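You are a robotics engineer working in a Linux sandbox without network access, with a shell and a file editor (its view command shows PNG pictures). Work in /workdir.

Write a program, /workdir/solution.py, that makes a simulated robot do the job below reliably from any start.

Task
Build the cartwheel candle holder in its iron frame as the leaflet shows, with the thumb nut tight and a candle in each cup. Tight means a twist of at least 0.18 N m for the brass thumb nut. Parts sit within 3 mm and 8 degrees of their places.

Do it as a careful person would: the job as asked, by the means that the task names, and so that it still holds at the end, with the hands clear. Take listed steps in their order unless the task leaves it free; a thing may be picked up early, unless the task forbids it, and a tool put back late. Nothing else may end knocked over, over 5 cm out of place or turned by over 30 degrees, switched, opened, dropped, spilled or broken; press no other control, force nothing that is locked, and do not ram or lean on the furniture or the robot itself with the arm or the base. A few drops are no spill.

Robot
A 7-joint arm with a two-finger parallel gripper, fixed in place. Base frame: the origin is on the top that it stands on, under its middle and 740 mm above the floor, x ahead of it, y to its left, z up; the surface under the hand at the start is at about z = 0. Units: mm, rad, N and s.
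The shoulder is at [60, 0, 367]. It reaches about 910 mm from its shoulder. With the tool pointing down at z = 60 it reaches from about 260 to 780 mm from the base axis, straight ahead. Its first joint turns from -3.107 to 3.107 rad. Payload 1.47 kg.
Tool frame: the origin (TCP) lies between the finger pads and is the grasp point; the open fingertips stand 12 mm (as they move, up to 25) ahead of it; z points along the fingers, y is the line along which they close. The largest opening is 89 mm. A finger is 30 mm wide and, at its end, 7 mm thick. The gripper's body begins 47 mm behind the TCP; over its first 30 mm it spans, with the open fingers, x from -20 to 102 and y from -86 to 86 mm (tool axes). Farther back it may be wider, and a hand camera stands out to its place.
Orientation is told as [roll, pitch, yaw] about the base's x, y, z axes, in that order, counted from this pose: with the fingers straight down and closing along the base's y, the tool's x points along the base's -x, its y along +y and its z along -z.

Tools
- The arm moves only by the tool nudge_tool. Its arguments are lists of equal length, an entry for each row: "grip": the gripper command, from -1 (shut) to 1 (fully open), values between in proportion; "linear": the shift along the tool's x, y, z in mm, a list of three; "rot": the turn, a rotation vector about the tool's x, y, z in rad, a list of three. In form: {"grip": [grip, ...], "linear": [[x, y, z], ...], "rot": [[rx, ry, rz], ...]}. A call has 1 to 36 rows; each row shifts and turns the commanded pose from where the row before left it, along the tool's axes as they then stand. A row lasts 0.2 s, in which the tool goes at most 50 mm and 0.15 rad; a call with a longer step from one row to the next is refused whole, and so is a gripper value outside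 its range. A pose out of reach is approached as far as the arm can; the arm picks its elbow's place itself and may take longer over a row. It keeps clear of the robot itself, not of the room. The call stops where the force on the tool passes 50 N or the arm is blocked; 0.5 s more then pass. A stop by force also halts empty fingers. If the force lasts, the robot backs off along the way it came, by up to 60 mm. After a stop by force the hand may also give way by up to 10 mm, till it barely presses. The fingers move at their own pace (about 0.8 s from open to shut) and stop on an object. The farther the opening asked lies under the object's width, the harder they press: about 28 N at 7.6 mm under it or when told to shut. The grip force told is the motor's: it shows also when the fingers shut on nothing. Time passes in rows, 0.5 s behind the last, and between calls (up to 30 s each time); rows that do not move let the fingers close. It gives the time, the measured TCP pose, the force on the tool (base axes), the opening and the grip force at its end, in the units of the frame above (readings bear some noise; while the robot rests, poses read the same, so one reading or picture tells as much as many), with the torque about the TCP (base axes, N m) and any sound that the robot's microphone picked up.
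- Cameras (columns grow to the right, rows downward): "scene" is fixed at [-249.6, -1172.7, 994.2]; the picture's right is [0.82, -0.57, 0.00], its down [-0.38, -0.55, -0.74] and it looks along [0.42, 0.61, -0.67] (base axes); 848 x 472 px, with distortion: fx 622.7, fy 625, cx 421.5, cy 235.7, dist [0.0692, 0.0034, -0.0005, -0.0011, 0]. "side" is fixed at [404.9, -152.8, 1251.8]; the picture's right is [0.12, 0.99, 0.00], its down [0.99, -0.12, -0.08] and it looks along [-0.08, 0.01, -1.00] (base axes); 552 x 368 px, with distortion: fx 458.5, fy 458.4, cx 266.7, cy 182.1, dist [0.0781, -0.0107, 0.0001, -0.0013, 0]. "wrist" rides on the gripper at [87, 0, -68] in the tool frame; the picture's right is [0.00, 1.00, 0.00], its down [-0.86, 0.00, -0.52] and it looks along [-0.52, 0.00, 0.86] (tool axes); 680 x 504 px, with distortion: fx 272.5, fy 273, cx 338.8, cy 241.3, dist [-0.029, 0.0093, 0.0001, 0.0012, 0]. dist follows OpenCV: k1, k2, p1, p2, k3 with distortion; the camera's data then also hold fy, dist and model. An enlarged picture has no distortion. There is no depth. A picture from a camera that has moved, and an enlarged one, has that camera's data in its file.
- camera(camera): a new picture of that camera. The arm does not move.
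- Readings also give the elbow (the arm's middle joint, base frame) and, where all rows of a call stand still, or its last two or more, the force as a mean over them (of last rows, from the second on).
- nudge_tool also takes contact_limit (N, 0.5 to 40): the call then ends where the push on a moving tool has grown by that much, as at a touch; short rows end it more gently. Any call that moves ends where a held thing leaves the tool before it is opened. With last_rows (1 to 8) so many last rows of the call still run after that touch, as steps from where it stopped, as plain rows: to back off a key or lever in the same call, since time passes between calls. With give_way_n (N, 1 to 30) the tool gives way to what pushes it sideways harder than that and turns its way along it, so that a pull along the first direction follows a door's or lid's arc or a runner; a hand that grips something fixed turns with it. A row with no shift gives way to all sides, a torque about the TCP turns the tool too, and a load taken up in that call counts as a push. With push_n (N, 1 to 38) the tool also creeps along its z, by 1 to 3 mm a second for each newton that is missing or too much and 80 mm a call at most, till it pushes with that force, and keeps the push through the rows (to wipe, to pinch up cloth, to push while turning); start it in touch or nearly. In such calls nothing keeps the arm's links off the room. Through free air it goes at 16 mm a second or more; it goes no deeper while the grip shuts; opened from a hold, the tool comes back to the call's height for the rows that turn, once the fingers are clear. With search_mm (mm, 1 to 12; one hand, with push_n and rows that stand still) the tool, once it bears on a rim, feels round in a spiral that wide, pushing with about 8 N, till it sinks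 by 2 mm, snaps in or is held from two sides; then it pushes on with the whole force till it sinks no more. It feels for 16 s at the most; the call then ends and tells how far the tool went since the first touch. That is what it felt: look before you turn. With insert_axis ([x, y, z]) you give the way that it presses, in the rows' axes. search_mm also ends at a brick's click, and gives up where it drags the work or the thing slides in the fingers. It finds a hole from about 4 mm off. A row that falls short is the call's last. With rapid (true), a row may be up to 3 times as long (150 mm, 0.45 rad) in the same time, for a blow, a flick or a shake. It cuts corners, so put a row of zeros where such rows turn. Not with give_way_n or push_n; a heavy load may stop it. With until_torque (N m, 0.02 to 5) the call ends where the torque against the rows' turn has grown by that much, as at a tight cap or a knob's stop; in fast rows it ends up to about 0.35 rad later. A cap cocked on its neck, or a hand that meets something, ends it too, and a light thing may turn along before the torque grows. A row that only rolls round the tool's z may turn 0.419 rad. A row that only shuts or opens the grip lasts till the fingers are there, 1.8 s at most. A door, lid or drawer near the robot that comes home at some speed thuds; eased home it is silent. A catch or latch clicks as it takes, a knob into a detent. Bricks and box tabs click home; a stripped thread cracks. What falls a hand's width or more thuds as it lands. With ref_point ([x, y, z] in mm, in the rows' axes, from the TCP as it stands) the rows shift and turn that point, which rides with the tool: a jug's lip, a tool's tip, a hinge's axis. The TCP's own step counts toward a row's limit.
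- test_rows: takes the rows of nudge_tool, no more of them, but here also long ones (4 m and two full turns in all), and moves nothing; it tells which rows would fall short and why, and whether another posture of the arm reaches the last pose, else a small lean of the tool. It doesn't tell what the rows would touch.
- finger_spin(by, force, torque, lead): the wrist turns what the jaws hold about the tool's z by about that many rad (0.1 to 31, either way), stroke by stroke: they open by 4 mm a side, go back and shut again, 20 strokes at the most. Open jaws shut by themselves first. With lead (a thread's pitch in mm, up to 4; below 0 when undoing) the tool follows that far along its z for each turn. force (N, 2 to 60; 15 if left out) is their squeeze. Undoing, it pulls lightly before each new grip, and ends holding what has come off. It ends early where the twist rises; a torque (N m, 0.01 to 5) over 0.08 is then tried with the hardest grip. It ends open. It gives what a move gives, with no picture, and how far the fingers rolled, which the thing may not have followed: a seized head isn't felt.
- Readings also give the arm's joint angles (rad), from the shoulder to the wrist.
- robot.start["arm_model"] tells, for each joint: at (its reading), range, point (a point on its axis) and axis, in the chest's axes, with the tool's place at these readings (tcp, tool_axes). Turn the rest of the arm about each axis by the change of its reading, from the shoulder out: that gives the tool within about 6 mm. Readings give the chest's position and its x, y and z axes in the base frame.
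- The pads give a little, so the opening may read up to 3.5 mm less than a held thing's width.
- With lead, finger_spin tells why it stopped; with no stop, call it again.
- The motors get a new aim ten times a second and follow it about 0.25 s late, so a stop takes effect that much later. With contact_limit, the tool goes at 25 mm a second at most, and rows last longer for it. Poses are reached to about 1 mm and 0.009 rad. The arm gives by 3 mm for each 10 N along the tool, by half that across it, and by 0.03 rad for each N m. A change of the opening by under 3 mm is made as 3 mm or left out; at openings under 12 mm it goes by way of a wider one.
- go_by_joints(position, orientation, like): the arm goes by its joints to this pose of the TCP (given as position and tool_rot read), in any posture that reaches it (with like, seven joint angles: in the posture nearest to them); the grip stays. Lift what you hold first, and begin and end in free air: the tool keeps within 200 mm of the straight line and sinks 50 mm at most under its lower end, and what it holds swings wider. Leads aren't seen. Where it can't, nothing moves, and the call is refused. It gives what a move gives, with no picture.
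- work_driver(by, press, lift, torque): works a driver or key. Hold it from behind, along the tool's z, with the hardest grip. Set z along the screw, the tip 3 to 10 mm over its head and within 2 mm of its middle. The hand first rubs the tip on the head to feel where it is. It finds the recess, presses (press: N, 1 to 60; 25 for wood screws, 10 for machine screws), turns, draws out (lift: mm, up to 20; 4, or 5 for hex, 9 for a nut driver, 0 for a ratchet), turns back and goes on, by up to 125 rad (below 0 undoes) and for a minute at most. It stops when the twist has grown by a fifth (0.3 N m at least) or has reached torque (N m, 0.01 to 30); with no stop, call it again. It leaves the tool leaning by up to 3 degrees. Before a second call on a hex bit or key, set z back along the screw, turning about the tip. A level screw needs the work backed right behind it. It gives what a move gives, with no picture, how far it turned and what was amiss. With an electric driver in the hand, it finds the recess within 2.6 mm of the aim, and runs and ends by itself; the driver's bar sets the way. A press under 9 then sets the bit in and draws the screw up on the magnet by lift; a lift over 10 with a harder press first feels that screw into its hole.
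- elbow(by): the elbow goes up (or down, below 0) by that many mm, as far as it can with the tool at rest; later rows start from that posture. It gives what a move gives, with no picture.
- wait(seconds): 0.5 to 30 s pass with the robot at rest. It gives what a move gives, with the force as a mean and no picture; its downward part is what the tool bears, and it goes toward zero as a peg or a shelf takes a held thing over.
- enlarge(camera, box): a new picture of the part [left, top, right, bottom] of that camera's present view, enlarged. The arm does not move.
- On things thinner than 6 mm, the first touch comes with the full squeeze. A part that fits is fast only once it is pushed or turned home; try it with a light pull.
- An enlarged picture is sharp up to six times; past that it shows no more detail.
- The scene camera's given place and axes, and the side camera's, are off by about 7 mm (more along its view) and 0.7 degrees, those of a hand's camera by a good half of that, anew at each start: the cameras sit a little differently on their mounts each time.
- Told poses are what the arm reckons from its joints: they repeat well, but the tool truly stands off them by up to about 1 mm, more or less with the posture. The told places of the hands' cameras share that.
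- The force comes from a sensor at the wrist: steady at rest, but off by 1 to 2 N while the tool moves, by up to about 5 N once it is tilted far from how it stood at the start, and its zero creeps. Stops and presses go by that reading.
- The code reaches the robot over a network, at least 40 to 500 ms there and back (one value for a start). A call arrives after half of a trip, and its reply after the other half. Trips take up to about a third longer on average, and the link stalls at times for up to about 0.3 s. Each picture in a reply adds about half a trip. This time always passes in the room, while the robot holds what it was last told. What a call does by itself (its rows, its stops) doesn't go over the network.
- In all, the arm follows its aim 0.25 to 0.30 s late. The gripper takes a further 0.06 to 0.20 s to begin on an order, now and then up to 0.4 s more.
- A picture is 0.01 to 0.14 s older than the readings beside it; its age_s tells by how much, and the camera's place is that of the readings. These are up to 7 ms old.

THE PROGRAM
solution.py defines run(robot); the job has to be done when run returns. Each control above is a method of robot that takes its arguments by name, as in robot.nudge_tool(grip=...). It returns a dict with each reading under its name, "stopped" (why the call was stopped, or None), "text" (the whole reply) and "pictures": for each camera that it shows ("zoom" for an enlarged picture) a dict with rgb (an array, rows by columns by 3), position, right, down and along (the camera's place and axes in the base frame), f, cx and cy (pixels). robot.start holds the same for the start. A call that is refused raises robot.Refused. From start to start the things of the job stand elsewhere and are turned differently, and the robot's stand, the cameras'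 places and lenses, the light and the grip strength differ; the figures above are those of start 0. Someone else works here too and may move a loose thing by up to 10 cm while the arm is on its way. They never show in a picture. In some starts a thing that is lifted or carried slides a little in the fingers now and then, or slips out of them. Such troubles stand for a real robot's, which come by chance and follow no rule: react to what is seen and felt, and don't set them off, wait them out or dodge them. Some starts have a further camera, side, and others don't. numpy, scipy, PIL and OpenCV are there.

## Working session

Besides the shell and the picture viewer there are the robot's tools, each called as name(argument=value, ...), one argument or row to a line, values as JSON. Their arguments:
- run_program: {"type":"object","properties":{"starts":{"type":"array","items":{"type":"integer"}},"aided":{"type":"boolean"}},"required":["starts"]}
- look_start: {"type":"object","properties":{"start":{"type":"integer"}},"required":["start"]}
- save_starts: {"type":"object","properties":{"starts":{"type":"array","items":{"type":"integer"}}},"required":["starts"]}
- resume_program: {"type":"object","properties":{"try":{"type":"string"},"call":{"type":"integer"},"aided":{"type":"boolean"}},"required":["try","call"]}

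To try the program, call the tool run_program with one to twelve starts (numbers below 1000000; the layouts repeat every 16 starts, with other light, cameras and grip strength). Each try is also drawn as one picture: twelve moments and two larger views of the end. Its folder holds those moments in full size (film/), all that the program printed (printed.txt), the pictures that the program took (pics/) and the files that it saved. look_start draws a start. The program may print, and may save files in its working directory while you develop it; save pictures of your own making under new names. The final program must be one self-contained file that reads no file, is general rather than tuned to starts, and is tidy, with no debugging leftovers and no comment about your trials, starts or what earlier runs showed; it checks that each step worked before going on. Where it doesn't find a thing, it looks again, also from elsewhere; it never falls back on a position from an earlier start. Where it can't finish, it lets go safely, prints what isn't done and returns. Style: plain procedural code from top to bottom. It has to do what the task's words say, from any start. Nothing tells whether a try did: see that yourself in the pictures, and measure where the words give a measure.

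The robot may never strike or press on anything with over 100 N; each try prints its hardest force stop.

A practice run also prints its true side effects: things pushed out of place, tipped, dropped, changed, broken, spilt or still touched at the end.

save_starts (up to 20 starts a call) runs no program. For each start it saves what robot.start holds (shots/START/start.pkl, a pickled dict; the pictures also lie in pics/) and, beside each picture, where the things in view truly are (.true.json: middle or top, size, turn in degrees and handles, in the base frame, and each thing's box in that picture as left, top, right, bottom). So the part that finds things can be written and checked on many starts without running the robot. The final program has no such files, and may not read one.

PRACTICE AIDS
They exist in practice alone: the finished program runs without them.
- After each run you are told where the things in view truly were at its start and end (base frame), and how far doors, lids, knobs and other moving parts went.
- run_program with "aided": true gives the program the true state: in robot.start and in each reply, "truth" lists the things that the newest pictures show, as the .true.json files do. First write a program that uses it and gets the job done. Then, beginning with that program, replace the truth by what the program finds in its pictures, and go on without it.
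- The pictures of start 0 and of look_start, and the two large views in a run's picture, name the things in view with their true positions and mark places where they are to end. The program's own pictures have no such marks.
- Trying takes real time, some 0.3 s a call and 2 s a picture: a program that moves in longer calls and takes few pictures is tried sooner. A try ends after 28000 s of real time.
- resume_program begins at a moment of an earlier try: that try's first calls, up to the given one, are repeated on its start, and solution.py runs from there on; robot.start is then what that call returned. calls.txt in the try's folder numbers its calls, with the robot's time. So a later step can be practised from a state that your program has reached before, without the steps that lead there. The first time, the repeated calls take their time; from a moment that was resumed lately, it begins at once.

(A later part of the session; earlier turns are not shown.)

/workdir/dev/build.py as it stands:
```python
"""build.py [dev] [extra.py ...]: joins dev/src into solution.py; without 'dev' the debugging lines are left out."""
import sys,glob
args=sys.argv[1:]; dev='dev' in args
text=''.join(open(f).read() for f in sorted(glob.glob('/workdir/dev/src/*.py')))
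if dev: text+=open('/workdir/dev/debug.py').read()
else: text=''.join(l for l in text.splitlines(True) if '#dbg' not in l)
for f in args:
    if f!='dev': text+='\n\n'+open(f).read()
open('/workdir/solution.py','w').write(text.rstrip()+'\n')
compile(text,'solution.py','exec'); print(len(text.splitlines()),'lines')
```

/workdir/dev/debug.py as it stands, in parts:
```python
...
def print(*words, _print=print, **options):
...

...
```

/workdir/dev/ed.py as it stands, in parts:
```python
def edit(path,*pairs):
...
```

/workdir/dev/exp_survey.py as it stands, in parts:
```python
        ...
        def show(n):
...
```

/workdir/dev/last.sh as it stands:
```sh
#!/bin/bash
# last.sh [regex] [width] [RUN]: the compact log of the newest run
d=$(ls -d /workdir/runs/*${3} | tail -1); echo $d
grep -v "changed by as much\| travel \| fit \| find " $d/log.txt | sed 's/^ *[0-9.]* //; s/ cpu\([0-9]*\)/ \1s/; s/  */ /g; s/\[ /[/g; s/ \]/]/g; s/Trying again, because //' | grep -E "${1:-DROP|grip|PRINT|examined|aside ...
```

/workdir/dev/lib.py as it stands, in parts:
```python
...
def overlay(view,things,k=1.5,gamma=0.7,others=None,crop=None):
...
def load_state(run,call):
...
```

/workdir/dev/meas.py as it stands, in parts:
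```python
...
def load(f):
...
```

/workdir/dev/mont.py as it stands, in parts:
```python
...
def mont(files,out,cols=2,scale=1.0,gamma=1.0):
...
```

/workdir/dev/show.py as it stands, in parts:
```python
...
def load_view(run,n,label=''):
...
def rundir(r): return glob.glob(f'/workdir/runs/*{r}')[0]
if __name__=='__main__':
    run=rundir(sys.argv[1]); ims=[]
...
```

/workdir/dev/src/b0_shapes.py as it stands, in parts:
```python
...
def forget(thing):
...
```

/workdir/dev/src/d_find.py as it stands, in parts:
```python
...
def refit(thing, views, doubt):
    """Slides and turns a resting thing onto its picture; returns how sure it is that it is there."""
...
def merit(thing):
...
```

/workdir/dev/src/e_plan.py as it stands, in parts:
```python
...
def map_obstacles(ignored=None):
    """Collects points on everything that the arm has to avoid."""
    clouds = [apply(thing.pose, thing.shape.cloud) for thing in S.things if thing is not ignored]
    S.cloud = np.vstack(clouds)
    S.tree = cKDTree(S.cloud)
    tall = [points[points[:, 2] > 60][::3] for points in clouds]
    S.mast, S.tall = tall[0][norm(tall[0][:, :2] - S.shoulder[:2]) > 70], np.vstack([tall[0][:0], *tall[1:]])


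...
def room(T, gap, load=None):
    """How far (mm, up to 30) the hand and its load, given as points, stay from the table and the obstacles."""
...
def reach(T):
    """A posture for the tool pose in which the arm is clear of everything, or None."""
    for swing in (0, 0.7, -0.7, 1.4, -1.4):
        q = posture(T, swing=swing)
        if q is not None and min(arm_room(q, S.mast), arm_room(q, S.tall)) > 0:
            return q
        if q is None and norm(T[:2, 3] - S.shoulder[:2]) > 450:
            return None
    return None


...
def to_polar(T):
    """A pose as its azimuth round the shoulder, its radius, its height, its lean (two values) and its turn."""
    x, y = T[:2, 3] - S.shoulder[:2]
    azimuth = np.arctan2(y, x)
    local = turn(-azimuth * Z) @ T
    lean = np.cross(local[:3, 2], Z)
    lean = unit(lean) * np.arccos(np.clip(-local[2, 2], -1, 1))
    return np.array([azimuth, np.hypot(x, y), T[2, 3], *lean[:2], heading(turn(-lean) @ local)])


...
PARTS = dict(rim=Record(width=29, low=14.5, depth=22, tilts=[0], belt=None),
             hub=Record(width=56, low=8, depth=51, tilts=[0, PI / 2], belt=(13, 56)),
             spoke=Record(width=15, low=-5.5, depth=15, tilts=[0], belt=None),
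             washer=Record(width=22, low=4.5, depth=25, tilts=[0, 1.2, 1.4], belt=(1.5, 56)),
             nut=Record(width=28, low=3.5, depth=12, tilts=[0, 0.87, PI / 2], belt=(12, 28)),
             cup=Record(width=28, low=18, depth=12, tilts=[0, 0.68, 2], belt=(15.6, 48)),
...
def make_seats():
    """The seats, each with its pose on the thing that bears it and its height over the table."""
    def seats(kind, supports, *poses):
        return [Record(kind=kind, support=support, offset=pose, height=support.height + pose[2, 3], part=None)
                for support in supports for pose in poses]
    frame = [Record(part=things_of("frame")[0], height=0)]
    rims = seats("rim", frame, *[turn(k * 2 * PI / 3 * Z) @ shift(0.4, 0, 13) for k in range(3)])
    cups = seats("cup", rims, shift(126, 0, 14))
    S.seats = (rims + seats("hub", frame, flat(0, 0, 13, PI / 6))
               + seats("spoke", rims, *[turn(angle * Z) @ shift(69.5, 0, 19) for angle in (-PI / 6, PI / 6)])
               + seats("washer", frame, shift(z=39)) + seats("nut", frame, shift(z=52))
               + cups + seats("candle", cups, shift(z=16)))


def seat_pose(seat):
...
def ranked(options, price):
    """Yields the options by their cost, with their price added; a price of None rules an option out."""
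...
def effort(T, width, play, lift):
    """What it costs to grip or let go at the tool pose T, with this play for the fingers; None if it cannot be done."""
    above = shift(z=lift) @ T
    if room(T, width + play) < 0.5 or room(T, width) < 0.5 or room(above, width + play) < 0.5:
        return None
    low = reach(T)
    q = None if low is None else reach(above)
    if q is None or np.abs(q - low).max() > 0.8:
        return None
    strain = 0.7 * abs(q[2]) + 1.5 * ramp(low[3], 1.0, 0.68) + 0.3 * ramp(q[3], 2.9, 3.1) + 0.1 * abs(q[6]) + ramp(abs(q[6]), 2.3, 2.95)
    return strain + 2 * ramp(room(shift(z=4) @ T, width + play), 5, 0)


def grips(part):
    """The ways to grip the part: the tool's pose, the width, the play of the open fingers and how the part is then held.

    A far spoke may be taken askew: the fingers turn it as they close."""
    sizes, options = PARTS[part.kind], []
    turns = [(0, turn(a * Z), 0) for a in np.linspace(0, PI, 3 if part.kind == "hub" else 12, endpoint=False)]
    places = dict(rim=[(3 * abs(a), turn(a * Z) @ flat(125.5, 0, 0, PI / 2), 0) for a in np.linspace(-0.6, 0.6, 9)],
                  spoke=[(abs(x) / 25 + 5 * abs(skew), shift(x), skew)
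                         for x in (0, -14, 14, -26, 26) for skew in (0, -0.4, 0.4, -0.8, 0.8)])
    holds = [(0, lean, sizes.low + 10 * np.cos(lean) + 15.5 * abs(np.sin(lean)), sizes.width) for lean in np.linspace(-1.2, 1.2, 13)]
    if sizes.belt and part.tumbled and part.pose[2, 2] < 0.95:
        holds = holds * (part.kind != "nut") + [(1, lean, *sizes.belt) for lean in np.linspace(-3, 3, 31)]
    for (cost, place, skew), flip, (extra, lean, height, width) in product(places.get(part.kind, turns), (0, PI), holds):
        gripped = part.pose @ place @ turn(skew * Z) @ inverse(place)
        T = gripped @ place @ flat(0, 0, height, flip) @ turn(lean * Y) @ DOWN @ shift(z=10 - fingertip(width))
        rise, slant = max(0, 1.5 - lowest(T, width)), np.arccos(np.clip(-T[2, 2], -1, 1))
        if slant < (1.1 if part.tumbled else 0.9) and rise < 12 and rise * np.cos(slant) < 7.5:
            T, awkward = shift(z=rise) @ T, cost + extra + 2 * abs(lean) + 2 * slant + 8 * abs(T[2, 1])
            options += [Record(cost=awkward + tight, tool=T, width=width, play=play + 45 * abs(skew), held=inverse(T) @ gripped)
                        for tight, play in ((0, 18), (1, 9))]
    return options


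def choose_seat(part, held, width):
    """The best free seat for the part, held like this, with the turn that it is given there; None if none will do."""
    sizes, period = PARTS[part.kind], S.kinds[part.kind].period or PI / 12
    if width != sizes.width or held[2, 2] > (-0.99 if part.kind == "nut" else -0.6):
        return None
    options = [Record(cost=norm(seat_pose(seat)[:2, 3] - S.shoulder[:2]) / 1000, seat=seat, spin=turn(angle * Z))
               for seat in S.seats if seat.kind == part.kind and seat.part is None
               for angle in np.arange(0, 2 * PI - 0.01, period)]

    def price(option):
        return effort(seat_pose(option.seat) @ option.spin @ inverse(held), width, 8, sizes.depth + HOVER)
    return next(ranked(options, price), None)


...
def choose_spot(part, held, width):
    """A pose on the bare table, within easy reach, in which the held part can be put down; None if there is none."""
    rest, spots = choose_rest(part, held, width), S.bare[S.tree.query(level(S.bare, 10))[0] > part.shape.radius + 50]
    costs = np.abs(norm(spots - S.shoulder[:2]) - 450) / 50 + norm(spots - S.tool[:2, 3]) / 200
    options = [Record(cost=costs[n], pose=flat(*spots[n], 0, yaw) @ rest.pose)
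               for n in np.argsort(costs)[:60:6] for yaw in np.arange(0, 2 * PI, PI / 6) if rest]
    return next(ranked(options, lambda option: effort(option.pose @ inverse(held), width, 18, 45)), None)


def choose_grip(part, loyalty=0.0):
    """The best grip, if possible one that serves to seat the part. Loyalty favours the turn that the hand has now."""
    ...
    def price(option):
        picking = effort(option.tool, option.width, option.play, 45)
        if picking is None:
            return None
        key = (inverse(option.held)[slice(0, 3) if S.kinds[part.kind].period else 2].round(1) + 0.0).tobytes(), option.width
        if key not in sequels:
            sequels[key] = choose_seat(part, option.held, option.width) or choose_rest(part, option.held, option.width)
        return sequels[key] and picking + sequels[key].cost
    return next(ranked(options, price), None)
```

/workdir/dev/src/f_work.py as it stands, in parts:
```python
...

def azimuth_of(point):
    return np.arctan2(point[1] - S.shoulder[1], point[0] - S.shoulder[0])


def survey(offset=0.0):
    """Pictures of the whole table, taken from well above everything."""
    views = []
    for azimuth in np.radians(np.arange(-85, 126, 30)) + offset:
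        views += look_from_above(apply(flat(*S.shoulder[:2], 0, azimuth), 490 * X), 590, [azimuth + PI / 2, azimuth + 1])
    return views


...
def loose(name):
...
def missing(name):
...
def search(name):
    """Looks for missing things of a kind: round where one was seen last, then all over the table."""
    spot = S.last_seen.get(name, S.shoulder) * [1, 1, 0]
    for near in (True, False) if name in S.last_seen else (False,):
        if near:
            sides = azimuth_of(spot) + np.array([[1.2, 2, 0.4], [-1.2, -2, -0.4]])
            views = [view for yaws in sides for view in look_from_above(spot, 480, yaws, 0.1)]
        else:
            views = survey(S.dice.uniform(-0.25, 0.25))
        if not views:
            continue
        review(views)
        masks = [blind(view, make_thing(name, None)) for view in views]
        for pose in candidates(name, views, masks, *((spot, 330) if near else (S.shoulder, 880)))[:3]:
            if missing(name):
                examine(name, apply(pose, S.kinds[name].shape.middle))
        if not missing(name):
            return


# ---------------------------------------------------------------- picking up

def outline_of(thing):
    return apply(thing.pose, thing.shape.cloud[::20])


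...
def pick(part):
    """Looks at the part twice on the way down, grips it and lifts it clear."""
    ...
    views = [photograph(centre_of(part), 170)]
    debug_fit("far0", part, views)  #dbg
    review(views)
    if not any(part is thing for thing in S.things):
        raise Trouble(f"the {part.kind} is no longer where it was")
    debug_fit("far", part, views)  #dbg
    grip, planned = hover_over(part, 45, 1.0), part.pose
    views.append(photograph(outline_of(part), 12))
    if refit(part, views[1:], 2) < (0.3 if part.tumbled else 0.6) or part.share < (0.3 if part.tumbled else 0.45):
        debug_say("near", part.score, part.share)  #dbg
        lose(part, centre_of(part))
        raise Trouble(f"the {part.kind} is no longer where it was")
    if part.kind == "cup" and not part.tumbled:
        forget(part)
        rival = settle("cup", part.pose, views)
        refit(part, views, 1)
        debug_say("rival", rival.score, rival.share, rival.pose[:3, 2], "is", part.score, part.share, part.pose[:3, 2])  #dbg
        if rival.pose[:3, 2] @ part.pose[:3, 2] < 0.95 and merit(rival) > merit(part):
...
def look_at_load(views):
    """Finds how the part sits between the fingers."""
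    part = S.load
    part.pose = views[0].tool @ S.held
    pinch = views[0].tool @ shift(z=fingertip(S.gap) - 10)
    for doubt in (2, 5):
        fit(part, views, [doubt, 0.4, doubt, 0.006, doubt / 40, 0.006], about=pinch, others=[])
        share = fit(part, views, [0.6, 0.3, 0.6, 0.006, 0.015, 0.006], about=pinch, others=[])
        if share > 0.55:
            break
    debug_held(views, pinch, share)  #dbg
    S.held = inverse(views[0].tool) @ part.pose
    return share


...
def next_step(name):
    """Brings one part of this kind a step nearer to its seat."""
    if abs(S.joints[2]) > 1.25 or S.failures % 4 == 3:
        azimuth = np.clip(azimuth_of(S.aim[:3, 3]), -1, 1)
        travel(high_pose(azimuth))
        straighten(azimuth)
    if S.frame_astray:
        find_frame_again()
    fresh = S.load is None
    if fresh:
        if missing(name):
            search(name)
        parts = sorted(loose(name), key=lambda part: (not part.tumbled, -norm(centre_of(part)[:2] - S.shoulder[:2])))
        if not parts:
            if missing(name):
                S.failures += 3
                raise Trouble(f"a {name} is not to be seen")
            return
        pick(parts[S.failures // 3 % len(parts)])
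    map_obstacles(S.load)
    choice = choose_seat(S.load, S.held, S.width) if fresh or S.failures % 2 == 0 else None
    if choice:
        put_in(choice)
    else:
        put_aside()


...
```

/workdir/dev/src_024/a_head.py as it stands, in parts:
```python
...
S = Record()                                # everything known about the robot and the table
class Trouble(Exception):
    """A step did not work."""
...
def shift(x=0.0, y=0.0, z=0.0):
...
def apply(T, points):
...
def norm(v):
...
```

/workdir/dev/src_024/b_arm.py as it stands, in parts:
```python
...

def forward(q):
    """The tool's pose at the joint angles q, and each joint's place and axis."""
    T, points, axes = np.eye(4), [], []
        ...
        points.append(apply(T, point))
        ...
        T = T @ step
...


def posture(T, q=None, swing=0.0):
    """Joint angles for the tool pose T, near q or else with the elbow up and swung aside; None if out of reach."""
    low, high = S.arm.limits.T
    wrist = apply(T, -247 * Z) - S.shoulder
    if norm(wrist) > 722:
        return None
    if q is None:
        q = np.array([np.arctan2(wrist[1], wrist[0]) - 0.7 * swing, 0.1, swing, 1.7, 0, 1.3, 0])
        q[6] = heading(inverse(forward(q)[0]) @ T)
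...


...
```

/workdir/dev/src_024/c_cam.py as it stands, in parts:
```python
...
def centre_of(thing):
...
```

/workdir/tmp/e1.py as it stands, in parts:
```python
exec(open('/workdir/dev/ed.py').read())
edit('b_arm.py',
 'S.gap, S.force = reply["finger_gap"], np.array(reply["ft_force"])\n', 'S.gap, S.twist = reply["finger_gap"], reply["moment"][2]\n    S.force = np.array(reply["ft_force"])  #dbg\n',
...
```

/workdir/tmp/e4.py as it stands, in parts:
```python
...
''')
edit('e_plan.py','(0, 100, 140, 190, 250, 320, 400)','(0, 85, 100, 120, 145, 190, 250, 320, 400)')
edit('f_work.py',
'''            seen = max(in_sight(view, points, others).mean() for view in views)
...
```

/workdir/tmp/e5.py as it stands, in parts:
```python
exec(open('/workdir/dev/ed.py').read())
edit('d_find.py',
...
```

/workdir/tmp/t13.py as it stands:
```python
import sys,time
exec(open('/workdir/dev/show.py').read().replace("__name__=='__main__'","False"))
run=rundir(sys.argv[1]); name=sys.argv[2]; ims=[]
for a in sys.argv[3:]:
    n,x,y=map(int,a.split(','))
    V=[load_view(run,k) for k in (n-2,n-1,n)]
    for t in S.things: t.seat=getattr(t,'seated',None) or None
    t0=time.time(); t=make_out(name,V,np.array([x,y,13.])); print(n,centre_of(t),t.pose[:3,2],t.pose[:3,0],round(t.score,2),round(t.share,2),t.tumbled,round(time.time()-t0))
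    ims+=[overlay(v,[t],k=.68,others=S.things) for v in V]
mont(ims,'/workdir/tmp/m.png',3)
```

View /workdir/tmp/m.png

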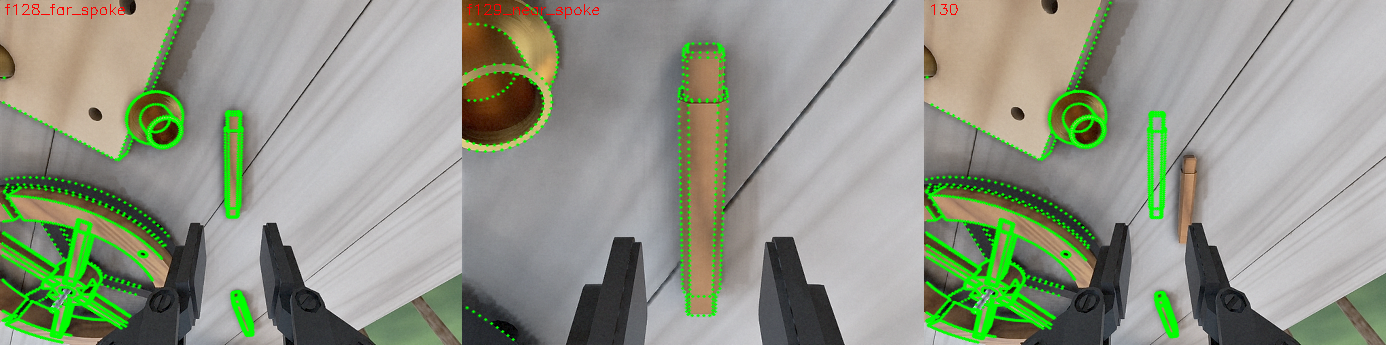

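```bash
cd /workdir; export OMP_NUM_THREADS=1 OPENBLAS_NUM_THREADS=1; cat > tmp/e6.py <<'E'
exec(open('/workdir/dev/ed.py').read())
edit('b_arm.py' if 'def posture' in open('/workdir/dev/src/b_arm.py').read() else 'b1_hand.py',
'''def posture(T, q=None''','''def too_far(T):
    return norm(apply(T, -247 * Z) - S.shoulder) > 722


def posture(T, q=None''',
'''    wrist = apply(T, -247 * Z) - S.shoulder
    if norm(wrist) > 722:
        return None
    if q is None:
        q = np.array([np.arctan2(wrist[1], wrist[0]) - 0.7 * swing,''','''    if too_far(T):
        return None
    if q is None:
        q = np.array([azimuth_of(apply(T, -247 * Z)) - 0.7 * swing,''',
'''def forward(q):''','''def azimuth_of(point):
    return np.arctan2(point[1] - S.shoulder[1], point[0] - S.shoulder[0])


def radius_of(point):
    return norm(point[..., :2] - S.shoulder[:2])


def forward(q):''')
edit('e_plan.py',
'    if room(T, width + play) < 0.5 or','    if too_far(T) or room(T, width + play) < 0.5 or',
'np.linspace(-1.2, 1.2, 13)','np.linspace(-1.2, 1.2, 25)',
'shift(69.5, 0, 19)','shift(70.3, 0, 19)',
'norm(tall[0][:, :2] - S.shoulder[:2]) > 70','radius_of(tall[0]) > 70',
'norm(T[:2, 3] - S.shoulder[:2]) > 450','radius_of(T[:, 3]) > 450',
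'''    x, y = T[:2, 3] - S.shoulder[:2]
    azimuth = np.arctan2(y, x)
''','''    azimuth = azimuth_of(T[:, 3])
''','np.hypot(x, y), T[2, 3]','radius_of(T[:, 3]), T[2, 3]',
'norm(seat_pose(seat)[:2, 3] - S.shoulder[:2]) / 1000','radius_of(seat_pose(seat)[:, 3]) / 1000',
'np.abs(norm(spots - S.shoulder[:2]) - 450)','np.abs(radius_of(spots) - 450)',
'''               for seat in S.seats if seat.kind == part.kind and seat.part is None
''','''               for seat in S.seats if seat.kind == part.kind and seat.part is None and seat.support.part
''',
('''        return sequels[key] and picking + sequels[key].cost''',None),'''        return sequels[key] and picking + sequels[key].cost
    return next(ranked(options, price), None)


def choose_part(name):
    """A loose part of this kind that the hand can get at, or else another loose part that is in the way of one."""
    parts = sorted(loose(name), key=lambda part: (not part.tumbled, -radius_of(centre_of(part))))
    first = S.failures // 3 % len(parts)
    for part in parts[first:] + parts[:first]:
        if choose_grip(part):
            return part
    for part, other in product(parts, [other for kind in PARTS for other in loose(kind)]):
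        if 0 < norm(centre_of(other) - centre_of(part)) < 200:
            forget(other)
            helps = choose_grip(part)
            S.things.append(other)
            if helps and choose_grip(other):
                return other
    raise Trouble(f"the hand cannot get at a {name}")


''')
edit('f_work.py',
('def azimuth_of','def survey'),'',
'others=[])\n        share','others=others)\n        share','about=pinch, others=[])','about=pinch, others=others)',
'''    if refit(part, views[1:], 2) < (0.3 if part.tumbled else 0.6) or part.share < (0.3 if part.tumbled else 0.45):''',
'''    refit(part, views[1:], 2)
    if merit(part) < (0.12 if part.tumbled else 0.3):''',
('''        if missing(name):
            search(name)
        parts = sorted''','''    if choice:'''),'''        if missing(name):
            search(name)
        if missing(name) and not loose(name):
            S.failures += 3
            raise Trouble(f"a {name} is not to be seen")
        if not loose(name):
            return
        pick(choose_part(name))
    map_obstacles(S.load)
    choice = S.load.kind == name and (fresh or S.failures % 2 == 0) and choose_seat(S.load, S.held, S.width)
''')
edit('f_work.py',', others=others)\n        share',')\n        share',', others=others)',')')
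E
python3 tmp/e6.py; sed -i 's/^    t0=time.time()/    S.things=[t for t in S.things if not (t.kind==name and norm(centre_of(t)[:2]-[x,y])<30)]\n    t0=time.time()/' tmp/t13.py; python3 tmp/t13.py 026_start4 nut 88,606,20 95,500,92 102,470,190; cat > tmp/t12.py <<'E'
exec(open('/workdir/dev/lib.py').read())
import time
load_state('029_start7',597)
S.whim=0; t0=time.time()
p=choose_part('cup'); g=choose_grip(p); print(p.kind,centre_of(p),g.cost,g.play,to_polar(g.tool)[3:],time.time()-t0)
E
python3 tmp/t12.py
```

```text
88 [606.87  22.14  14.83] [ 0.08 -0.99  0.08] [-0.07 -0.08 -0.99] 0.77 0.62 True 10
95 [501.05  92.71  14.66] [-0.87 -0.5   0.06] [-0.06 -0.01 -1.  ] 0.81 0.68 True 10
102 [470.16 190.    12.86] [0.   0.01 1.  ] [ 0.83 -0.55  0.  ] 0.79 0.61 True 10
cup [ 458.69 -660.92   18.37] 2.5132894216949726 18 [ 0.07 -0.29  0.24] 3.8469247817993164
```

```bash
cd /workdir; cat tmp/t5.py | head -50
```

```text
exec(open('/workdir/dev/lib.py').read())
import time
offline(0)
for s in map(int,sys.argv[1:]):
    read_kit(); S.whim=0; S.dice=np.random.default_rng(0); S.load=None
    for k,p in pickle.load(open(f'tmp/things{s}.pkl','rb'))[1:]:
        S.things.append(Record(kind=k,shape=leaflet_shape(),pose=p,seat=None) if k=='leaflet' else make_thing(k,p))
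    make_seats(); S.aim=flat(400,0,400,PI)@DOWN; S.joints=posture(S.aim); out=[]; t00=time.time()
    for k in PARTS:
        for part in sorted(things_of(k),key=lambda t:-norm(centre_of(t)[:2]-S.shoulder[:2])):
            t=time.time(); g=choose_grip(part)
            if g is None: out.append(f'{k} NOGRIP {centre_of(part).round()} {time.time()-t:.0f}s'); seat=[x for x in S.seats if x.kind==k and x.part is None][0]; sp=np.eye(4)
            else:
                T,play,held=g.tool,g.play,g.held; q=reach(T)
                o=choose_seat(part,held); seat,sp=o.seat,o.spin; P=seat_pose(seat)@sp@inverse(held)
                H=shift(z=PARTS[k].depth+HOVER)@P; q2=reach(H)
                S.aim=shift(z=20)@T; S.joints=q
                way=route(H,q2,PARTS[k].width,load_points(part,held))
                lean=np.arccos(-T[2,2].clip(-1,1)); off=apply(inverse(part.pose),apply(T,15*Z))
                txt=f'{k} lean{lean:.1f} play{play} off{off[:2].round()} q3 {q[2]:.1f} {q2[2]:.1f} '+('NOWAY' if way is None else 'h%d'%max(p[2,3] for p in way))+f' {time.time()-t:.0f}s'
                if lean>.1 or play!=18 or way is None or abs(q[2])>.4 or abs(q2[2])>.4 or time.time()-t>3 or (k=='rim' and abs(off[1])>5) or max(p[2,3] for p in way)>260: out.append(txt)
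            seat.part=part; part.seat=seat; part.pose=seat_pose(seat)@sp
    print('START',s,round(time.time()-t00),'s'); print('\n'.join('    '+o for o in out))
```

```bash
cd /workdir; python3 dev/build.py dev tmp/drops.py; python3 -m pyflakes solution.py 2>&1 | head -5
```

```text
1782 lines
python3.13: No module named pyflakes
```

run_program(
  starts=[8,9,10,11],
)

```text
start 8: the program ran to its end; ended at 861 s after 398 calls; force stops 0; side effects: none; picture: runs/030_start8/film.png
truly, at the start (base frame, mm): iron wheel frame middle [290.0, 148.0, 32.0], turned 45.0 degrees; curved rim piece middle [133.0, 282.0, 13.0], turned 136.0 degrees; brass candle cup middle [388.0, -26.0, 18.0], turned -12.0 degrees; beeswax candle middle [511.0, 80.0, 56.0], turned -43.0 degrees; curved rim piece middle [84.0, 340.0, 13.0], turned 135.0 degrees; brass candle cup middle [521.0, -26.0, 28.0], turned -43.0 degrees; beeswax candle middle [569.0, 25.0, 56.0], turned -43.0 degrees; curved rim piece middle [21.0, 416.0, 13.0], turned 132.0 degrees; brass candle cup middle [289.0, -116.0, 18.0], turned -41.0 degrees; beeswax candle middle [628.0, -30.0, 56.0], turned -43.0 degrees; slotted wheel hub middle [-5.0, 667.0, 13.0], turned 123.0 degrees; wheel spoke middle [550.0, -299.0, 8.0], turned -169.0 degrees; wheel spoke middle [402.0, -140.0, 8.0], turned 80.0 degrees; wheel spoke middle [621.0, -204.0, 8.0], turned -100.0 degrees; wheel spoke middle [645.0, 172.0, 8.0], turned -15.0 degrees; wheel spoke middle [378.0, -280.0, 8.0], turned -176.0 degrees
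truly, at the end (base frame, mm): iron wheel frame middle [290.0, 149.0, 32.0], turned 45.0 degrees; curved rim piece middle [193.0, 175.0, 26.0], turned 165.0 degrees; brass candle cup middle [388.0, -26.0, 18.0], turned -12.0 degrees; beeswax candle middle [511.0, 80.0, 56.0], turned -43.0 degrees; curved rim piece middle [314.0, 52.0, 26.0], turned -76.0 degrees; brass candle cup middle [521.0, -26.0, 28.0], turned -43.0 degrees; beeswax candle middle [569.0, 25.0, 56.0], turned -43.0 degrees; curved rim piece middle [360.0, 220.0, 26.0], turned 45.0 degrees; brass candle cup middle [289.0, -116.0, 18.0], turned -41.0 degrees; beeswax candle middle [628.0, -30.0, 56.0], turned -43.0 degrees; slotted wheel hub middle [290.0, 149.0, 26.0], turned -16.0 degrees; wheel spoke middle [240.0, 199.0, 32.0], turned -44.0 degrees; wheel spoke middle [222.0, 131.0, 32.0], turned -165.0 degrees; wheel spoke middle [339.0, 98.0, 32.0], turned -46.0 degrees; wheel spoke middle [309.0, 217.0, 32.0], turned 75.0 degrees; wheel spoke middle [271.0, 80.0, 32.0], turned -106.0 degrees
Trying again, because the arm was stopped on its way: dropped on purpose.
Trying again, because the fingers did not close well on the spoke.
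Trying again, because the arm was stopped on its way: dropped on purpose.
Trying again, because the arm was stopped on its way: dropped on purpose.
Trying again, because the hand cannot get at a washer.
Trying again, because the hand cannot get at a washer.
Trying again, because the hand cannot get at a washer.
Trying again, because the hand cannot get at a washer.
Trying again, because the hand cannot get at a washer.
Trying again, because the hand cannot get at a washer.
Trying again, because the hand cannot get at a washer.
Trying again, because the hand cannot get at a washer.
Trying again, because the hand cannot get at a washer.
Trying again, because the hand cannot get at a washer.
Trying again, because the hand cannot get at a washer.
Trying again, because the hand cannot get at a washer.
Trying again, because the hand cannot get at a washer.
Trying again, because the hand cannot get at a washer.
Not seated: ['washer', 'nut', 'cup', 'cup', 'cup', 'candle', 'candle', 'candle'] 0

start 9: the program ran to its end; ended at 808 s after 357 calls; force stops 0; side effects: none; picture: runs/030_start9/film.png
truly, at the start (base frame, mm): iron wheel frame middle [343.0, -233.0, 32.0], turned 1.0 degrees; curved rim piece middle [255.0, -6.0, 13.0], turned 89.0 degrees; brass candle cup middle [275.0, -618.0, 18.0], turned 142.0 degrees; beeswax candle middle [430.0, -435.0, 56.0], turned -90.0 degrees; curved rim piece middle [300.0, 82.0, 13.0], turned 90.0 degrees; brass candle cup middle [103.0, -552.0, 18.0], turned 177.0 degrees; beeswax candle middle [430.0, -515.0, 56.0], turned -90.0 degrees; curved rim piece middle [303.0, 161.0, 13.0], turned 92.0 degrees; brass candle cup middle [416.0, -743.0, 18.0], turned 58.0 degrees; beeswax candle middle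 [430.0, -595.0, 56.0], turned -90.0 degrees; slotted wheel hub middle [489.0, 282.0, 13.0], turned 98.0 degrees; wheel spoke middle [238.0, -404.0, 8.0], turned -1.0 degrees; wheel spoke middle [254.0, -469.0, 8.0], turned 0.0 degrees; wheel spoke middle [91.0, -346.0, 8.0], turned 129.0 degrees; wheel spoke middle [512.0, -521.0, 8.0], turned 78.0 degrees; wheel spoke middle [178.0, -714.0, 8.0], turned 149.0 degrees
truly, at the end (base frame, mm): iron wheel frame middle [343.0, -233.0, 32.0], turned 1.0 degrees; curved rim piece middle [294.0, -320.0, 26.0], turned -119.0 degrees; brass candle cup middle [275.0, -618.0, 18.0], turned 142.0 degrees; beeswax candle middle [430.0, -435.0, 56.0], turned -90.0 degrees; curved rim piece middle [292.0, -147.0, 26.0], turned 121.0 degrees; brass candle cup middle [103.0, -552.0, 18.0], turned 177.0 degrees; beeswax candle middle [430.0, -515.0, 56.0], turned -90.0 degrees; curved rim piece middle [443.0, -232.0, 26.0], turned 1.0 degrees; brass candle cup middle [416.0, -743.0, 18.0], turned 58.0 degrees; beeswax candle middle [430.0, -595.0, 56.0], turned -90.0 degrees; slotted wheel hub middle [343.0, -233.0, 26.0], turned 60.0 degrees; wheel spoke middle [283.0, -269.0, 32.0], turned 31.0 degrees; wheel spoke middle [344.0, -304.0, 32.0], turned -90.0 degrees; wheel spoke middle [404.0, -198.0, 32.0], turned -149.0 degrees; wheel spoke middle [343.0, -163.0, 32.0], turned 91.0 degrees; wheel spoke middle [282.0, -199.0, 32.0], turned -29.0 degrees
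Trying again, because the rim did not come up with the hand.
Trying again, because the arm was stopped on its way: dropped on purpose.
Trying again, because the arm was stopped on its way: dropped on purpose.
Trying again, because the arm was stopped on its way: stopped in row 11: the held thing left the tool; the commanded pose is now the measured one.
Trying again, because the hand cannot get at a washer.
Trying again, because the hand cannot get at a washer.
Trying again, because the hand cannot get at a washer.
Trying again, because the hand cannot get at a washer.
Trying again, because the hand cannot get at a washer.
Trying again, because the hand cannot get at a washer.
Trying again, because the hand cannot get at a washer.
Trying again, because the hand cannot get at a washer.
Trying again, because the hand cannot get at a washer.
Trying again, because the hand cannot get at a washer.
Trying again, because the hand cannot get at a washer.
Trying again, because the hand cannot get at a washer.
Trying again, because the hand cannot get at a washer.
Not seated: ['washer', 'nut', 'cup', 'cup', 'cup', 'candle', 'candle', 'candle'] 0

start 10: the program ran to its end; ended at 892 s after 372 calls; force stops 0; side effects: none; picture: runs/030_start10/film.png
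truly, at the start (base frame, mm): iron wheel frame middle [283.0, 126.0, 32.0], turned 39.0 degrees; curved rim piece middle [132.0, 292.0, 13.0], turned 135.0 degrees; brass candle cup middle [738.0, 123.0, 18.0], turned 100.0 degrees; beeswax candle middle [541.0, 67.0, 56.0], turned -45.0 degrees; curved rim piece middle [84.0, 340.0, 13.0], turned 135.0 degrees; brass candle cup middle [794.0, -2.0, 18.0], turned 41.0 degrees; beeswax candle middle [598.0, 11.0, 56.0], turned -45.0 degrees; curved rim piece middle [36.0, 388.0, 13.0], turned 135.0 degrees; brass candle cup middle [605.0, -95.0, 28.0], turned -45.0 degrees; beeswax candle middle [654.0, -46.0, 56.0], turned -45.0 degrees; slotted wheel hub middle [-200.0, 408.0, 13.0], turned 92.0 degrees; wheel spoke middle [449.0, -110.0, 8.0], turned 35.0 degrees; wheel spoke middle [648.0, -231.0, 8.0], turned -89.0 degrees; wheel spoke middle [402.0, -40.0, 8.0], turned -127.0 degrees; wheel spoke middle [284.0, -181.0, 8.0], turned -40.0 degrees; wheel spoke middle [525.0, -155.0, 8.0], turned 169.0 degrees
truly, at the end (base frame, mm): iron wheel frame middle [283.0, 124.0, 32.0], turned 39.0 degrees; curved rim piece middle [190.0, 159.0, 26.0], turned 159.0 degrees; brass candle cup middle [738.0, 123.0, 18.0], turned 100.0 degrees; beeswax candle middle [541.0, 67.0, 56.0], turned -45.0 degrees; curved rim piece middle [298.0, 25.0, 26.0], turned -81.0 degrees; brass candle cup middle [794.0, -2.0, 18.0], turned 41.0 degrees; beeswax candle middle [598.0, 11.0, 56.0], turned -45.0 degrees; curved rim piece middle [360.0, 187.0, 26.0], turned 39.0 degrees; brass candle cup middle [605.0, -95.0, 28.0], turned -45.0 degrees; beeswax candle middle [654.0, -46.0, 56.0], turned -45.0 degrees; slotted wheel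 hub middle [283.0, 124.0, 26.0], turned -24.0 degrees; wheel spoke middle [239.0, 179.0, 32.0], turned 130.0 degrees; wheel spoke middle [353.0, 135.0, 32.0], turned 10.0 degrees; wheel spoke middle [257.0, 59.0, 32.0], turned -111.0 degrees; wheel spoke middle [213.0, 113.0, 32.0], turned 10.0 degrees; wheel spoke middle [327.0, 68.0, 32.0], turned 129.0 degrees
Trying again, because the arm was stopped on its way: dropped on purpose.
Trying again, because the arm was stopped on its way: dropped on purpose.
Trying again, because the fingers did not close well on the washer.
Trying again, because the hand cannot get at a washer.
Trying again, because the hand cannot get at a washer.
Trying again, because the hand cannot get at a washer.
Trying again, because the hand cannot get at a washer.
Trying again, because the hand cannot get at a washer.
Trying again, because the hand cannot get at a washer.
Trying again, because the hand cannot get at a washer.
Trying again, because the hand cannot get at a washer.
Trying again, because the hand cannot get at a washer.
Trying again, because the hand cannot get at a washer.
Trying again, because the hand cannot get at a washer.
Trying again, because the hand cannot get at a washer.
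Trying again, because the hand cannot get at a washer.
Trying again, because the hand cannot get at a washer.
Not seated: ['washer', 'nut', 'cup', 'cup', 'cup', 'candle', 'candle', 'candle'] 0

start 11: the program ran to its end; ended at 832 s after 365 calls; force stops 0; side effects: none; picture: runs/030_start11/film.png
truly, at the start (base frame, mm): iron wheel frame middle [338.0, -200.0, 32.0], turned 0.0 degrees; curved rim piece middle [275.0, 5.0, 13.0], turned 88.0 degrees; brass candle cup middle [365.0, -388.0, 17.0], turned 82.0 degrees; beeswax candle middle [430.0, -435.0, 56.0], turned -90.0 degrees; curved rim piece middle [300.0, 82.0, 13.0], turned 90.0 degrees; brass candle cup middle [351.0, -704.0, 18.0], turned -113.0 degrees; beeswax candle middle [430.0, -515.0, 56.0], turned -90.0 degrees; curved rim piece middle [316.0, 159.0, 13.0], turned 89.0 degrees; brass candle cup middle [597.0, -610.0, 18.0], turned 48.0 degrees; beeswax candle middle [430.0, -595.0, 56.0], turned -90.0 degrees; slotted wheel hub middle [76.0, 317.0, 13.0], turned 10.0 degrees; wheel spoke middle [258.0, -394.0, 8.0], turned 6.0 degrees; wheel spoke middle [48.0, -316.0, 8.0], turned -50.0 degrees; wheel spoke middle [173.0, -491.0, 8.0], turned 5.0 degrees; wheel spoke middle [26.0, -415.0, 8.0], turned 176.0 degrees; wheel spoke middle [207.0, -529.0, 8.0], turned 0.0 degrees
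truly, at the end (base frame, mm): iron wheel frame middle [336.0, -200.0, 32.0], turned 0.0 degrees; curved rim piece middle [287.0, -112.0, 26.0], turned 119.0 degrees; brass candle cup middle [365.0, -388.0, 17.0], turned 82.0 degrees; beeswax candle middle [430.0, -435.0, 56.0], turned -90.0 degrees; curved rim piece middle [436.0, -199.0, 26.0], turned 0.0 degrees; brass candle cup middle [351.0, -704.0, 18.0], turned -113.0 degrees; beeswax candle middle [430.0, -515.0, 56.0], turned -90.0 degrees; curved rim piece middle [286.0, -286.0, 26.0], turned -120.0 degrees; brass candle cup middle [597.0, -610.0, 18.0], turned 48.0 degrees; beeswax candle middle [430.0, -595.0, 56.0], turned -90.0 degrees; slotted wheel hub middle [336.0, -199.0, 26.0], turned 179.0 degrees; wheel spoke middle [275.0, -234.0, 32.0], turned 30.0 degrees; wheel spoke middle [398.0, -164.0, 32.0], turned 30.0 degrees; wheel spoke middle [397.0, -235.0, 32.0], turned -30.0 degrees; wheel spoke middle [336.0, -269.0, 32.0], turned -91.0 degrees; wheel spoke middle [337.0, -129.0, 32.0], turned -91.0 degrees
Trying again, because the arm was stopped on its way: dropped on purpose.
Trying again, because the arm was stopped on its way: dropped on purpose.
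Trying again, because the arm was stopped on its way: dropped on purpose.
Trying again, because the hand cannot get at a washer.
Trying again, because the hand cannot get at a washer.
Trying again, because there is no free way.
Trying again, because the hand cannot get at a washer.
Trying again, because the hand cannot get at a washer.
Trying again, because the hand cannot get at a washer.
Trying again, because there is no free way.
Trying again, because the hand cannot get at a washer.
Trying again, because the hand cannot get at a washer.
Trying again, because the hand cannot get at a washer.
Trying again, because there is no free way.
Trying again, because the hand cannot get at a washer.
Trying again, because the hand cannot get at a washer.
Trying again, because the hand cannot get at a washer.
Not seated: ['washer', 'nut', 'cup', 'cup', 'cup', 'candle', 'candle', 'candle'] 0
```

```bash
cd /workdir; dev/sum.sh 030 | sed 's/\[c[0-9]* p[0-9]* arm was stopped on its way: dropped on purpose.\]//g; s/{[^}]*}//g' | cut -c1-600
```

```text
== 030_start10
rim:2(1,0) rim:1(0,1) 
<DROP c82 p24 rim>  rim:1(1,0)  
<DROP c121 p36 hub>  hub:5F(1,0) spo:3(0,1) spo:3(1,1) spo:3(0,0) spo:9F(1,1) spo:3(1,0) spo:5F(2,0) [c338 p89 fingers did not close well on washer.] [c350 p94 hand cannot get at a washer.] [c351 p94 hand cannot get at a washer.] [c355 p94 hand cannot get at a washer.] [c356 p94 hand cannot get at a washer.] [c357 p94 hand cannot get at a washer.] [c358 p94 hand cannot get at a washer.] [c362 p94 hand cannot get at a washer.] [c363 p94 hand cannot get at a washer.] [c364 p94 hand cannot get at a washer.] [c365 p94 hand cannot get at a washer.] [c369 p94 hand cannot get at a washer.] [c370 p94 
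== 030_start11

<DROP c40 p14 rim>  rim:2(0,2) rim:1(0,1) rim:1(0,2)  
<DROP c121 p36 hub>  hub:1(0,1) spo:10FF(2,0) spo:1(0,1) spo:4(1,1) spo:3(1,1) spo:5F(1,2) spo:5(1,1)  
<DROP c341 p89 washer>  [c352 p94 hand cannot get at a washer.] [c353 p94 hand cannot get at a washer.] [c354 p94 there is no free way.] [c355 p94 hand cannot get at a washer.] [c356 p94 hand cannot get at a washer.] [c357 p94 hand cannot get at a washer.] [c358 p94 there is no free way.] [c359 p94 hand cannot get at a washer.] [c360 p94 hand cannot get at a washer.] [c361 p94 hand cannot get at a washer.] [c362 p94 there is no free way.] [c363 p94 hand cannot get at a washer.] [c364 p94 hand cannot get at a washer.] [c365 p94 hand cannot get at a washer.] [c366 p94 Not seated: ['washer', 'nut
== 030_start8
rim:1(1,0) rim:5F(1,0) rim:1(0,0) 
<DROP c107 p29 hub>  hub:1(0,1) spo:4(1,1) [c171 p48 fingers did not close well on spoke.] spo:5F(1,0) 
<DROP c222 p61 spoke>  spo:10FF(1,1) spo:5F(1,1) spo:1(1,1) spo:1(1,0)  
<DROP c365 p96 washer>  [c376 p101 hand cannot get at a washer.] [c377 p101 hand cannot get at a washer.] [c381 p101 hand cannot get at a washer.] [c382 p101 hand cannot get at a washer.] [c383 p101 hand cannot get at a washer.] [c384 p101 hand cannot get at a washer.] [c388 p101 hand cannot get at a washer.] [c389 p101 hand cannot get at a washer.] [c390 p101 hand cannot get at a washer.] [c391 p101 hand cannot get at a washer.] [c395 p101 hand cannot get at a washer.] [c396 p101 hand cannot get at a washer.] [c397 p101 hand cannot get at a washer.] [c398 p101 hand cannot get at a washer.] [c
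== 030_start9
rim:1(1,0) rim:1(1,1) [c75 p24 rim did not come up with hand.] rim:1(0,1) 
<DROP c117 p36 hub>  hub:1(1,0) spo:5F(0,0) spo:1(0,0) spo:4(0,0) spo:5F(0,0) spo:1(0,0) spo:2(0,0) 
<DROP c301 p85 washer>  [c322 p92 arm was stopped on its way: stopped in row 11: hel] [c336 p97 hand cannot get at a washer.] [c340 p97 hand cannot get at a washer.] [c341 p97 hand cannot get at a washer.] [c342 p97 hand cannot get at a washer.] [c343 p97 hand cannot get at a washer.] [c347 p97 hand cannot get at a washer.] [c348 p97 hand cannot get at a washer.] [c349 p97 hand cannot get at a washer.] [c350 p97 hand cannot get at a washer.] [c354 p97 hand cannot get at a washer.] [c355 p97 hand cannot get at a washer.] [c356 p97 hand cannot get at a washer.] [c357 p97 hand cannot get at a was
```

```bash
cd /workdir; export OMP_NUM_THREADS=1 OPENBLAS_NUM_THREADS=1; for s in 8 9 10 11; do dev/last.sh "washer|gap .* off" 130 030_start$s | grep -A7 -m1 "grip washer" | grep -v "cannot get" | tail -5;  dev/last.sh "examined washer" 130 030_start$s | tail -1; done; python3 - <<'E'
import sys
sys.argv=['x']
exec(open('/workdir/dev/show.py').read().replace("__name__=='__main__'","False"))
ims=[]
for r,ns in (('8',(99,101)),('9',(95,97)),('10',(89,94)),('11',(92,94))):
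    for n in ns:
        v=load_view(rundir('030_start'+r),n); im=overlay(v,[t for t in S.things if t.kind=='washer'],k=.55,others=S.things); cv2.putText(im,r+' '+v.label,(4,14),0,.5,(0,0,255),1); ims.append(im)
mont(ims,'/workdir/tmp/m.png',4)
E
```

```text
c355 p94 177s grip washer [121.6 579.71 6.5] cost 0.35 play 18 [0. -0. 0.11]
c357 p95 178s grip washer [121.12 579.9 6.5] cost 0.35 play 18 [0. -0. 0.1]
c362 p96 178s gap 22.1 off [0.6 0.38 -0.56] share 0.93
c365 p96 179s DROP washer row 30 of 42 at [188.07 241.78 91.] gap 11.9
c376 p101 189s examined washer [145.75 261.16 -3.05] axis [0. 0. -1.] 0.9 0.89
c376 p101 189s examined washer [145.75 261.16 -3.05] axis [0. 0. -1.] 0.9 0.89
c301 p85 156s DROP washer row 4 of 54 at [349.18 391.91 72.96] gap 11.6
c313 p90 166s examined washer [348.69 391.93 7.07] axis [-0. 0. 1.] 0.83 0.9
c313 p90 170s grip washer [348.69 391.93 7.07] cost 0.43 play 18 [-0. 0. 0.15]
c315 p91 171s grip washer [348.35 392.07 7.07] cost 0.43 play 18 [-0. 0. 0.15]
c320 p92 171s gap 20.5 off [-0.13 -0.31 -0.43] share 0.61
c336 p97 183s examined washer [374.39 366.33 -2.6] axis [-0. -0. -1.] 0.84 0.72
c331 p87 181s grip washer [133.74 582.18 6.5] cost 0.42 play 18 [0. -0. 0.13]
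c333 p88 182s grip washer [136.53 582.26 6.5] cost 0.43 play 18 [0. -0. 0.13]
c338 p89 183s gap 11.9 off [-0.37 -0.11 -0.66] share 0.9
c338 p89 183s PRINT the fingers did not close well on the washer.
c350 p94 192s examined washer [135.62 487.14 -3.69] axis [-0.01 -0. -1.] 0.74 0.59
c350 p94 192s examined washer [135.62 487.14 -3.69] axis [-0.01 -0. -1.] 0.74 0.59
c331 p87 146s grip washer [402.88 272.34 6.5] cost 0.36 play 18 [0. -0. 0.11]
c333 p88 147s grip washer [403. 272.65 6.5] cost 0.36 play 18 [0. -0. 0.11]
c338 p89 147s gap 21.6 off [0.34 0.6 -0.26] share 0.64
c341 p89 148s DROP washer row 18 of 42 at [454.84 74.35 90.6] gap 12.0
c352 p94 159s examined washer [451.89 113.54 -3.32] axis [-0. 0.01 -1.] 0.87 0.67
c352 p94 159s examined washer [451.89 113.54 -3.32] axis [-0. 0.01 -1.] 0.87 0.67
```

View /workdir/tmp/m.png

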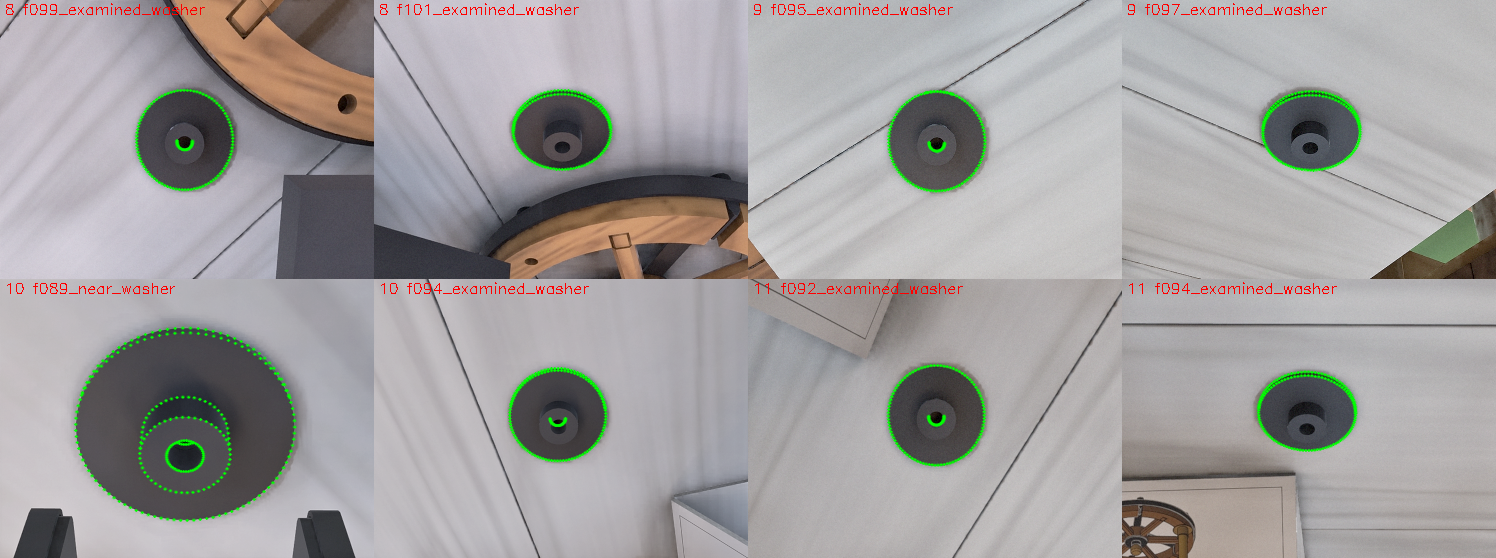

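```bash
cd /workdir; for s in 8 9 10 11; do echo "-- $s"; python3 - runs/030_start$s/log.txt <<'P'
import sys,re
cur=[];on=False
def nums(t): return [float(x) for x in t.split()]
for l in open(sys.argv[1]):
    w=l.split()
    if len(w)<6: continue
    if w[4]=='grip': on=w[5]=='spoke'; lean=re.findall(r'\[(.*?)\]',l)[-1]
    if not on: continue
    br=re.findall(r'\[(.*?)\]',l)
    if w[4]=='down': cur.append('%.0f'%nums(br[-2])[2])
    if w[4]=='felt': cur.append('F%.0f'%nums(br[0])[2])
    if w[4]=='held': cur.append('h%s'%w[5])
    if w[4]=='pressed': cur.append('P(%.1f %.1f %.1f) fac%s'%(*nums(br[0]),w[w.index('facing')+1][:2]))
    if w[4]=='rest': cur.append('R(%.1f %.1f %.1f)'%tuple(nums(br[0])))
    if w[4]=='seated?': print(w[2],'lean %.1f'%(nums(lean)[0]**2+nums(lean)[1]**2)**.5,' '.join(cur)); cur=[]
P
done
```

```text
-- 8
p46 lean 0.2 h0.71 13 13 12 0 P(-1.1 0.3 -0.1) fac1. h0.84 R(-0.9 -0.0 0.4)
p59 lean 0.0 h0.73 13 13 11 12 12 F-2 P(-0.4 -0.4 -1.5) fac1. h0.85 R(0.2 -0.8 0.3)
p76 lean 0.0 h0.77 13 13 13 13 11 F6 h0.61 h0.7 12 12 12 5 5 F-1 P(-2.5 -0.3 -0.5) fac1. h0.8 R(-2.1 1.7 1.5)
p82 lean 0.0 h0.74 12 13 12 11 13 F-1 P(-1.2 -0.2 -0.6) fac1. h0.84 R(1.1 -0.8 0.5)
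p88 lean 0.1 h0.86 -0 P(0.2 0.1 -0.2) fac-1 h0.86 R(-0.1 -0.6 0.2)
p94 lean 0.2 h0.85 0 P(-0.5 0.1 0.1) fac-1 h0.87 R(0.4 -0.1 0.2)
-- 9
p53 lean 0.2 h0.86 12 12 11 12 13 F-3 P(1.2 -0.6 -2.7) fac-1 h0.91 R(-0.9 1.1 0.3)
p59 lean 0.0 h0.84 0 P(0.2 0.5 -0.1) fac-1 h0.81 R(-0.5 0.8 1.0)
p65 lean 0.0 h0.77 12 13 12 0 P(-0.7 -0.3 0.3) fac1. h0.87 R(-0.9 0.1 0.4)
p71 lean 0.0 h0.8 13 13 12 12 13 F-1 P(0.4 0.1 -1.2) fac1. h0.81 R(-0.1 -0.4 0.2)
p77 lean 0.0 h0.8 0 P(0.1 -0.0 -0.0) fac-1 h0.89 R(-0.3 -0.2 0.0)
p83 lean 0.0 h0.76 12 -0 P(-1.2 0.2 -0.2) fac1. h0.8 R(-1.5 -0.6 0.1)
-- 10
p53 lean 0.0 h0.74 12 12 -0 P(-0.3 -0.5 -0.6) fac1. h0.81 R(-0.5 -0.6 -0.1)
p59 lean 0.0 h0.7 12 13 0 P(-0.2 0.3 -0.2) fac1. h0.82 R(-0.5 -0.5 0.3)
p65 lean 0.0 h0.74 12 12 -0 P(1.0 -0.5 -0.4) fac1. h0.87 R(0.1 -1.0 -0.2)
p75 lean 0.0 h0.8 12 13 12 11 13 F6 h0.77 h0.78 12 13 13 0 P(-0.6 -0.5 0.1) fac1. h0.81 R(0.7 -0.0 0.3)
p81 lean 0.2 h0.81 12 12 -0 P(-0.1 -0.8 -0.4) fac-1 h0.92 R(-0.7 0.5 0.2)
p87 lean 0.2 h0.85 12 12 12 12 12 F-1 P(1.6 1.4 -1.6) fac-1 h0.89 R(-1.4 -1.6 0.1)
-- 11
p57 lean 0.0 h0.74 12 13 12 12 13 F6 h0.76 h0.73 12 11 11 13 13 F-3 P(1.6 -2.2 -2.8) fac-1 h0.83 R(0.1 2.5 0.4)
p63 lean 0.0 h0.74 2 P(-0.1 0.2 0.5) fac-1 h0.78 R(-0.2 0.6 1.5)
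p69 lean 0.0 h0.69 12 11 12 0 P(-0.7 -0.3 0.1) fac1. h0.78 R(-1.3 0.4 0.4)
p75 lean 0.0 h0.78 12 13 0 P(-0.3 -0.3 0.1) fac-1 h0.8 R(0.1 0.3 0.5)
p81 lean 0.0 h0.7 14 11 13 13 14 F-1 P(-1.0 -1.4 -1.1) fac1. h0.8 R(-1.4 1.0 1.0)
p87 lean 0.0 h0.66 12 12 13 13 0 P(-0.4 0.8 -0.1) fac1. h0.77 R(-1.0 0.3 0.7)
```

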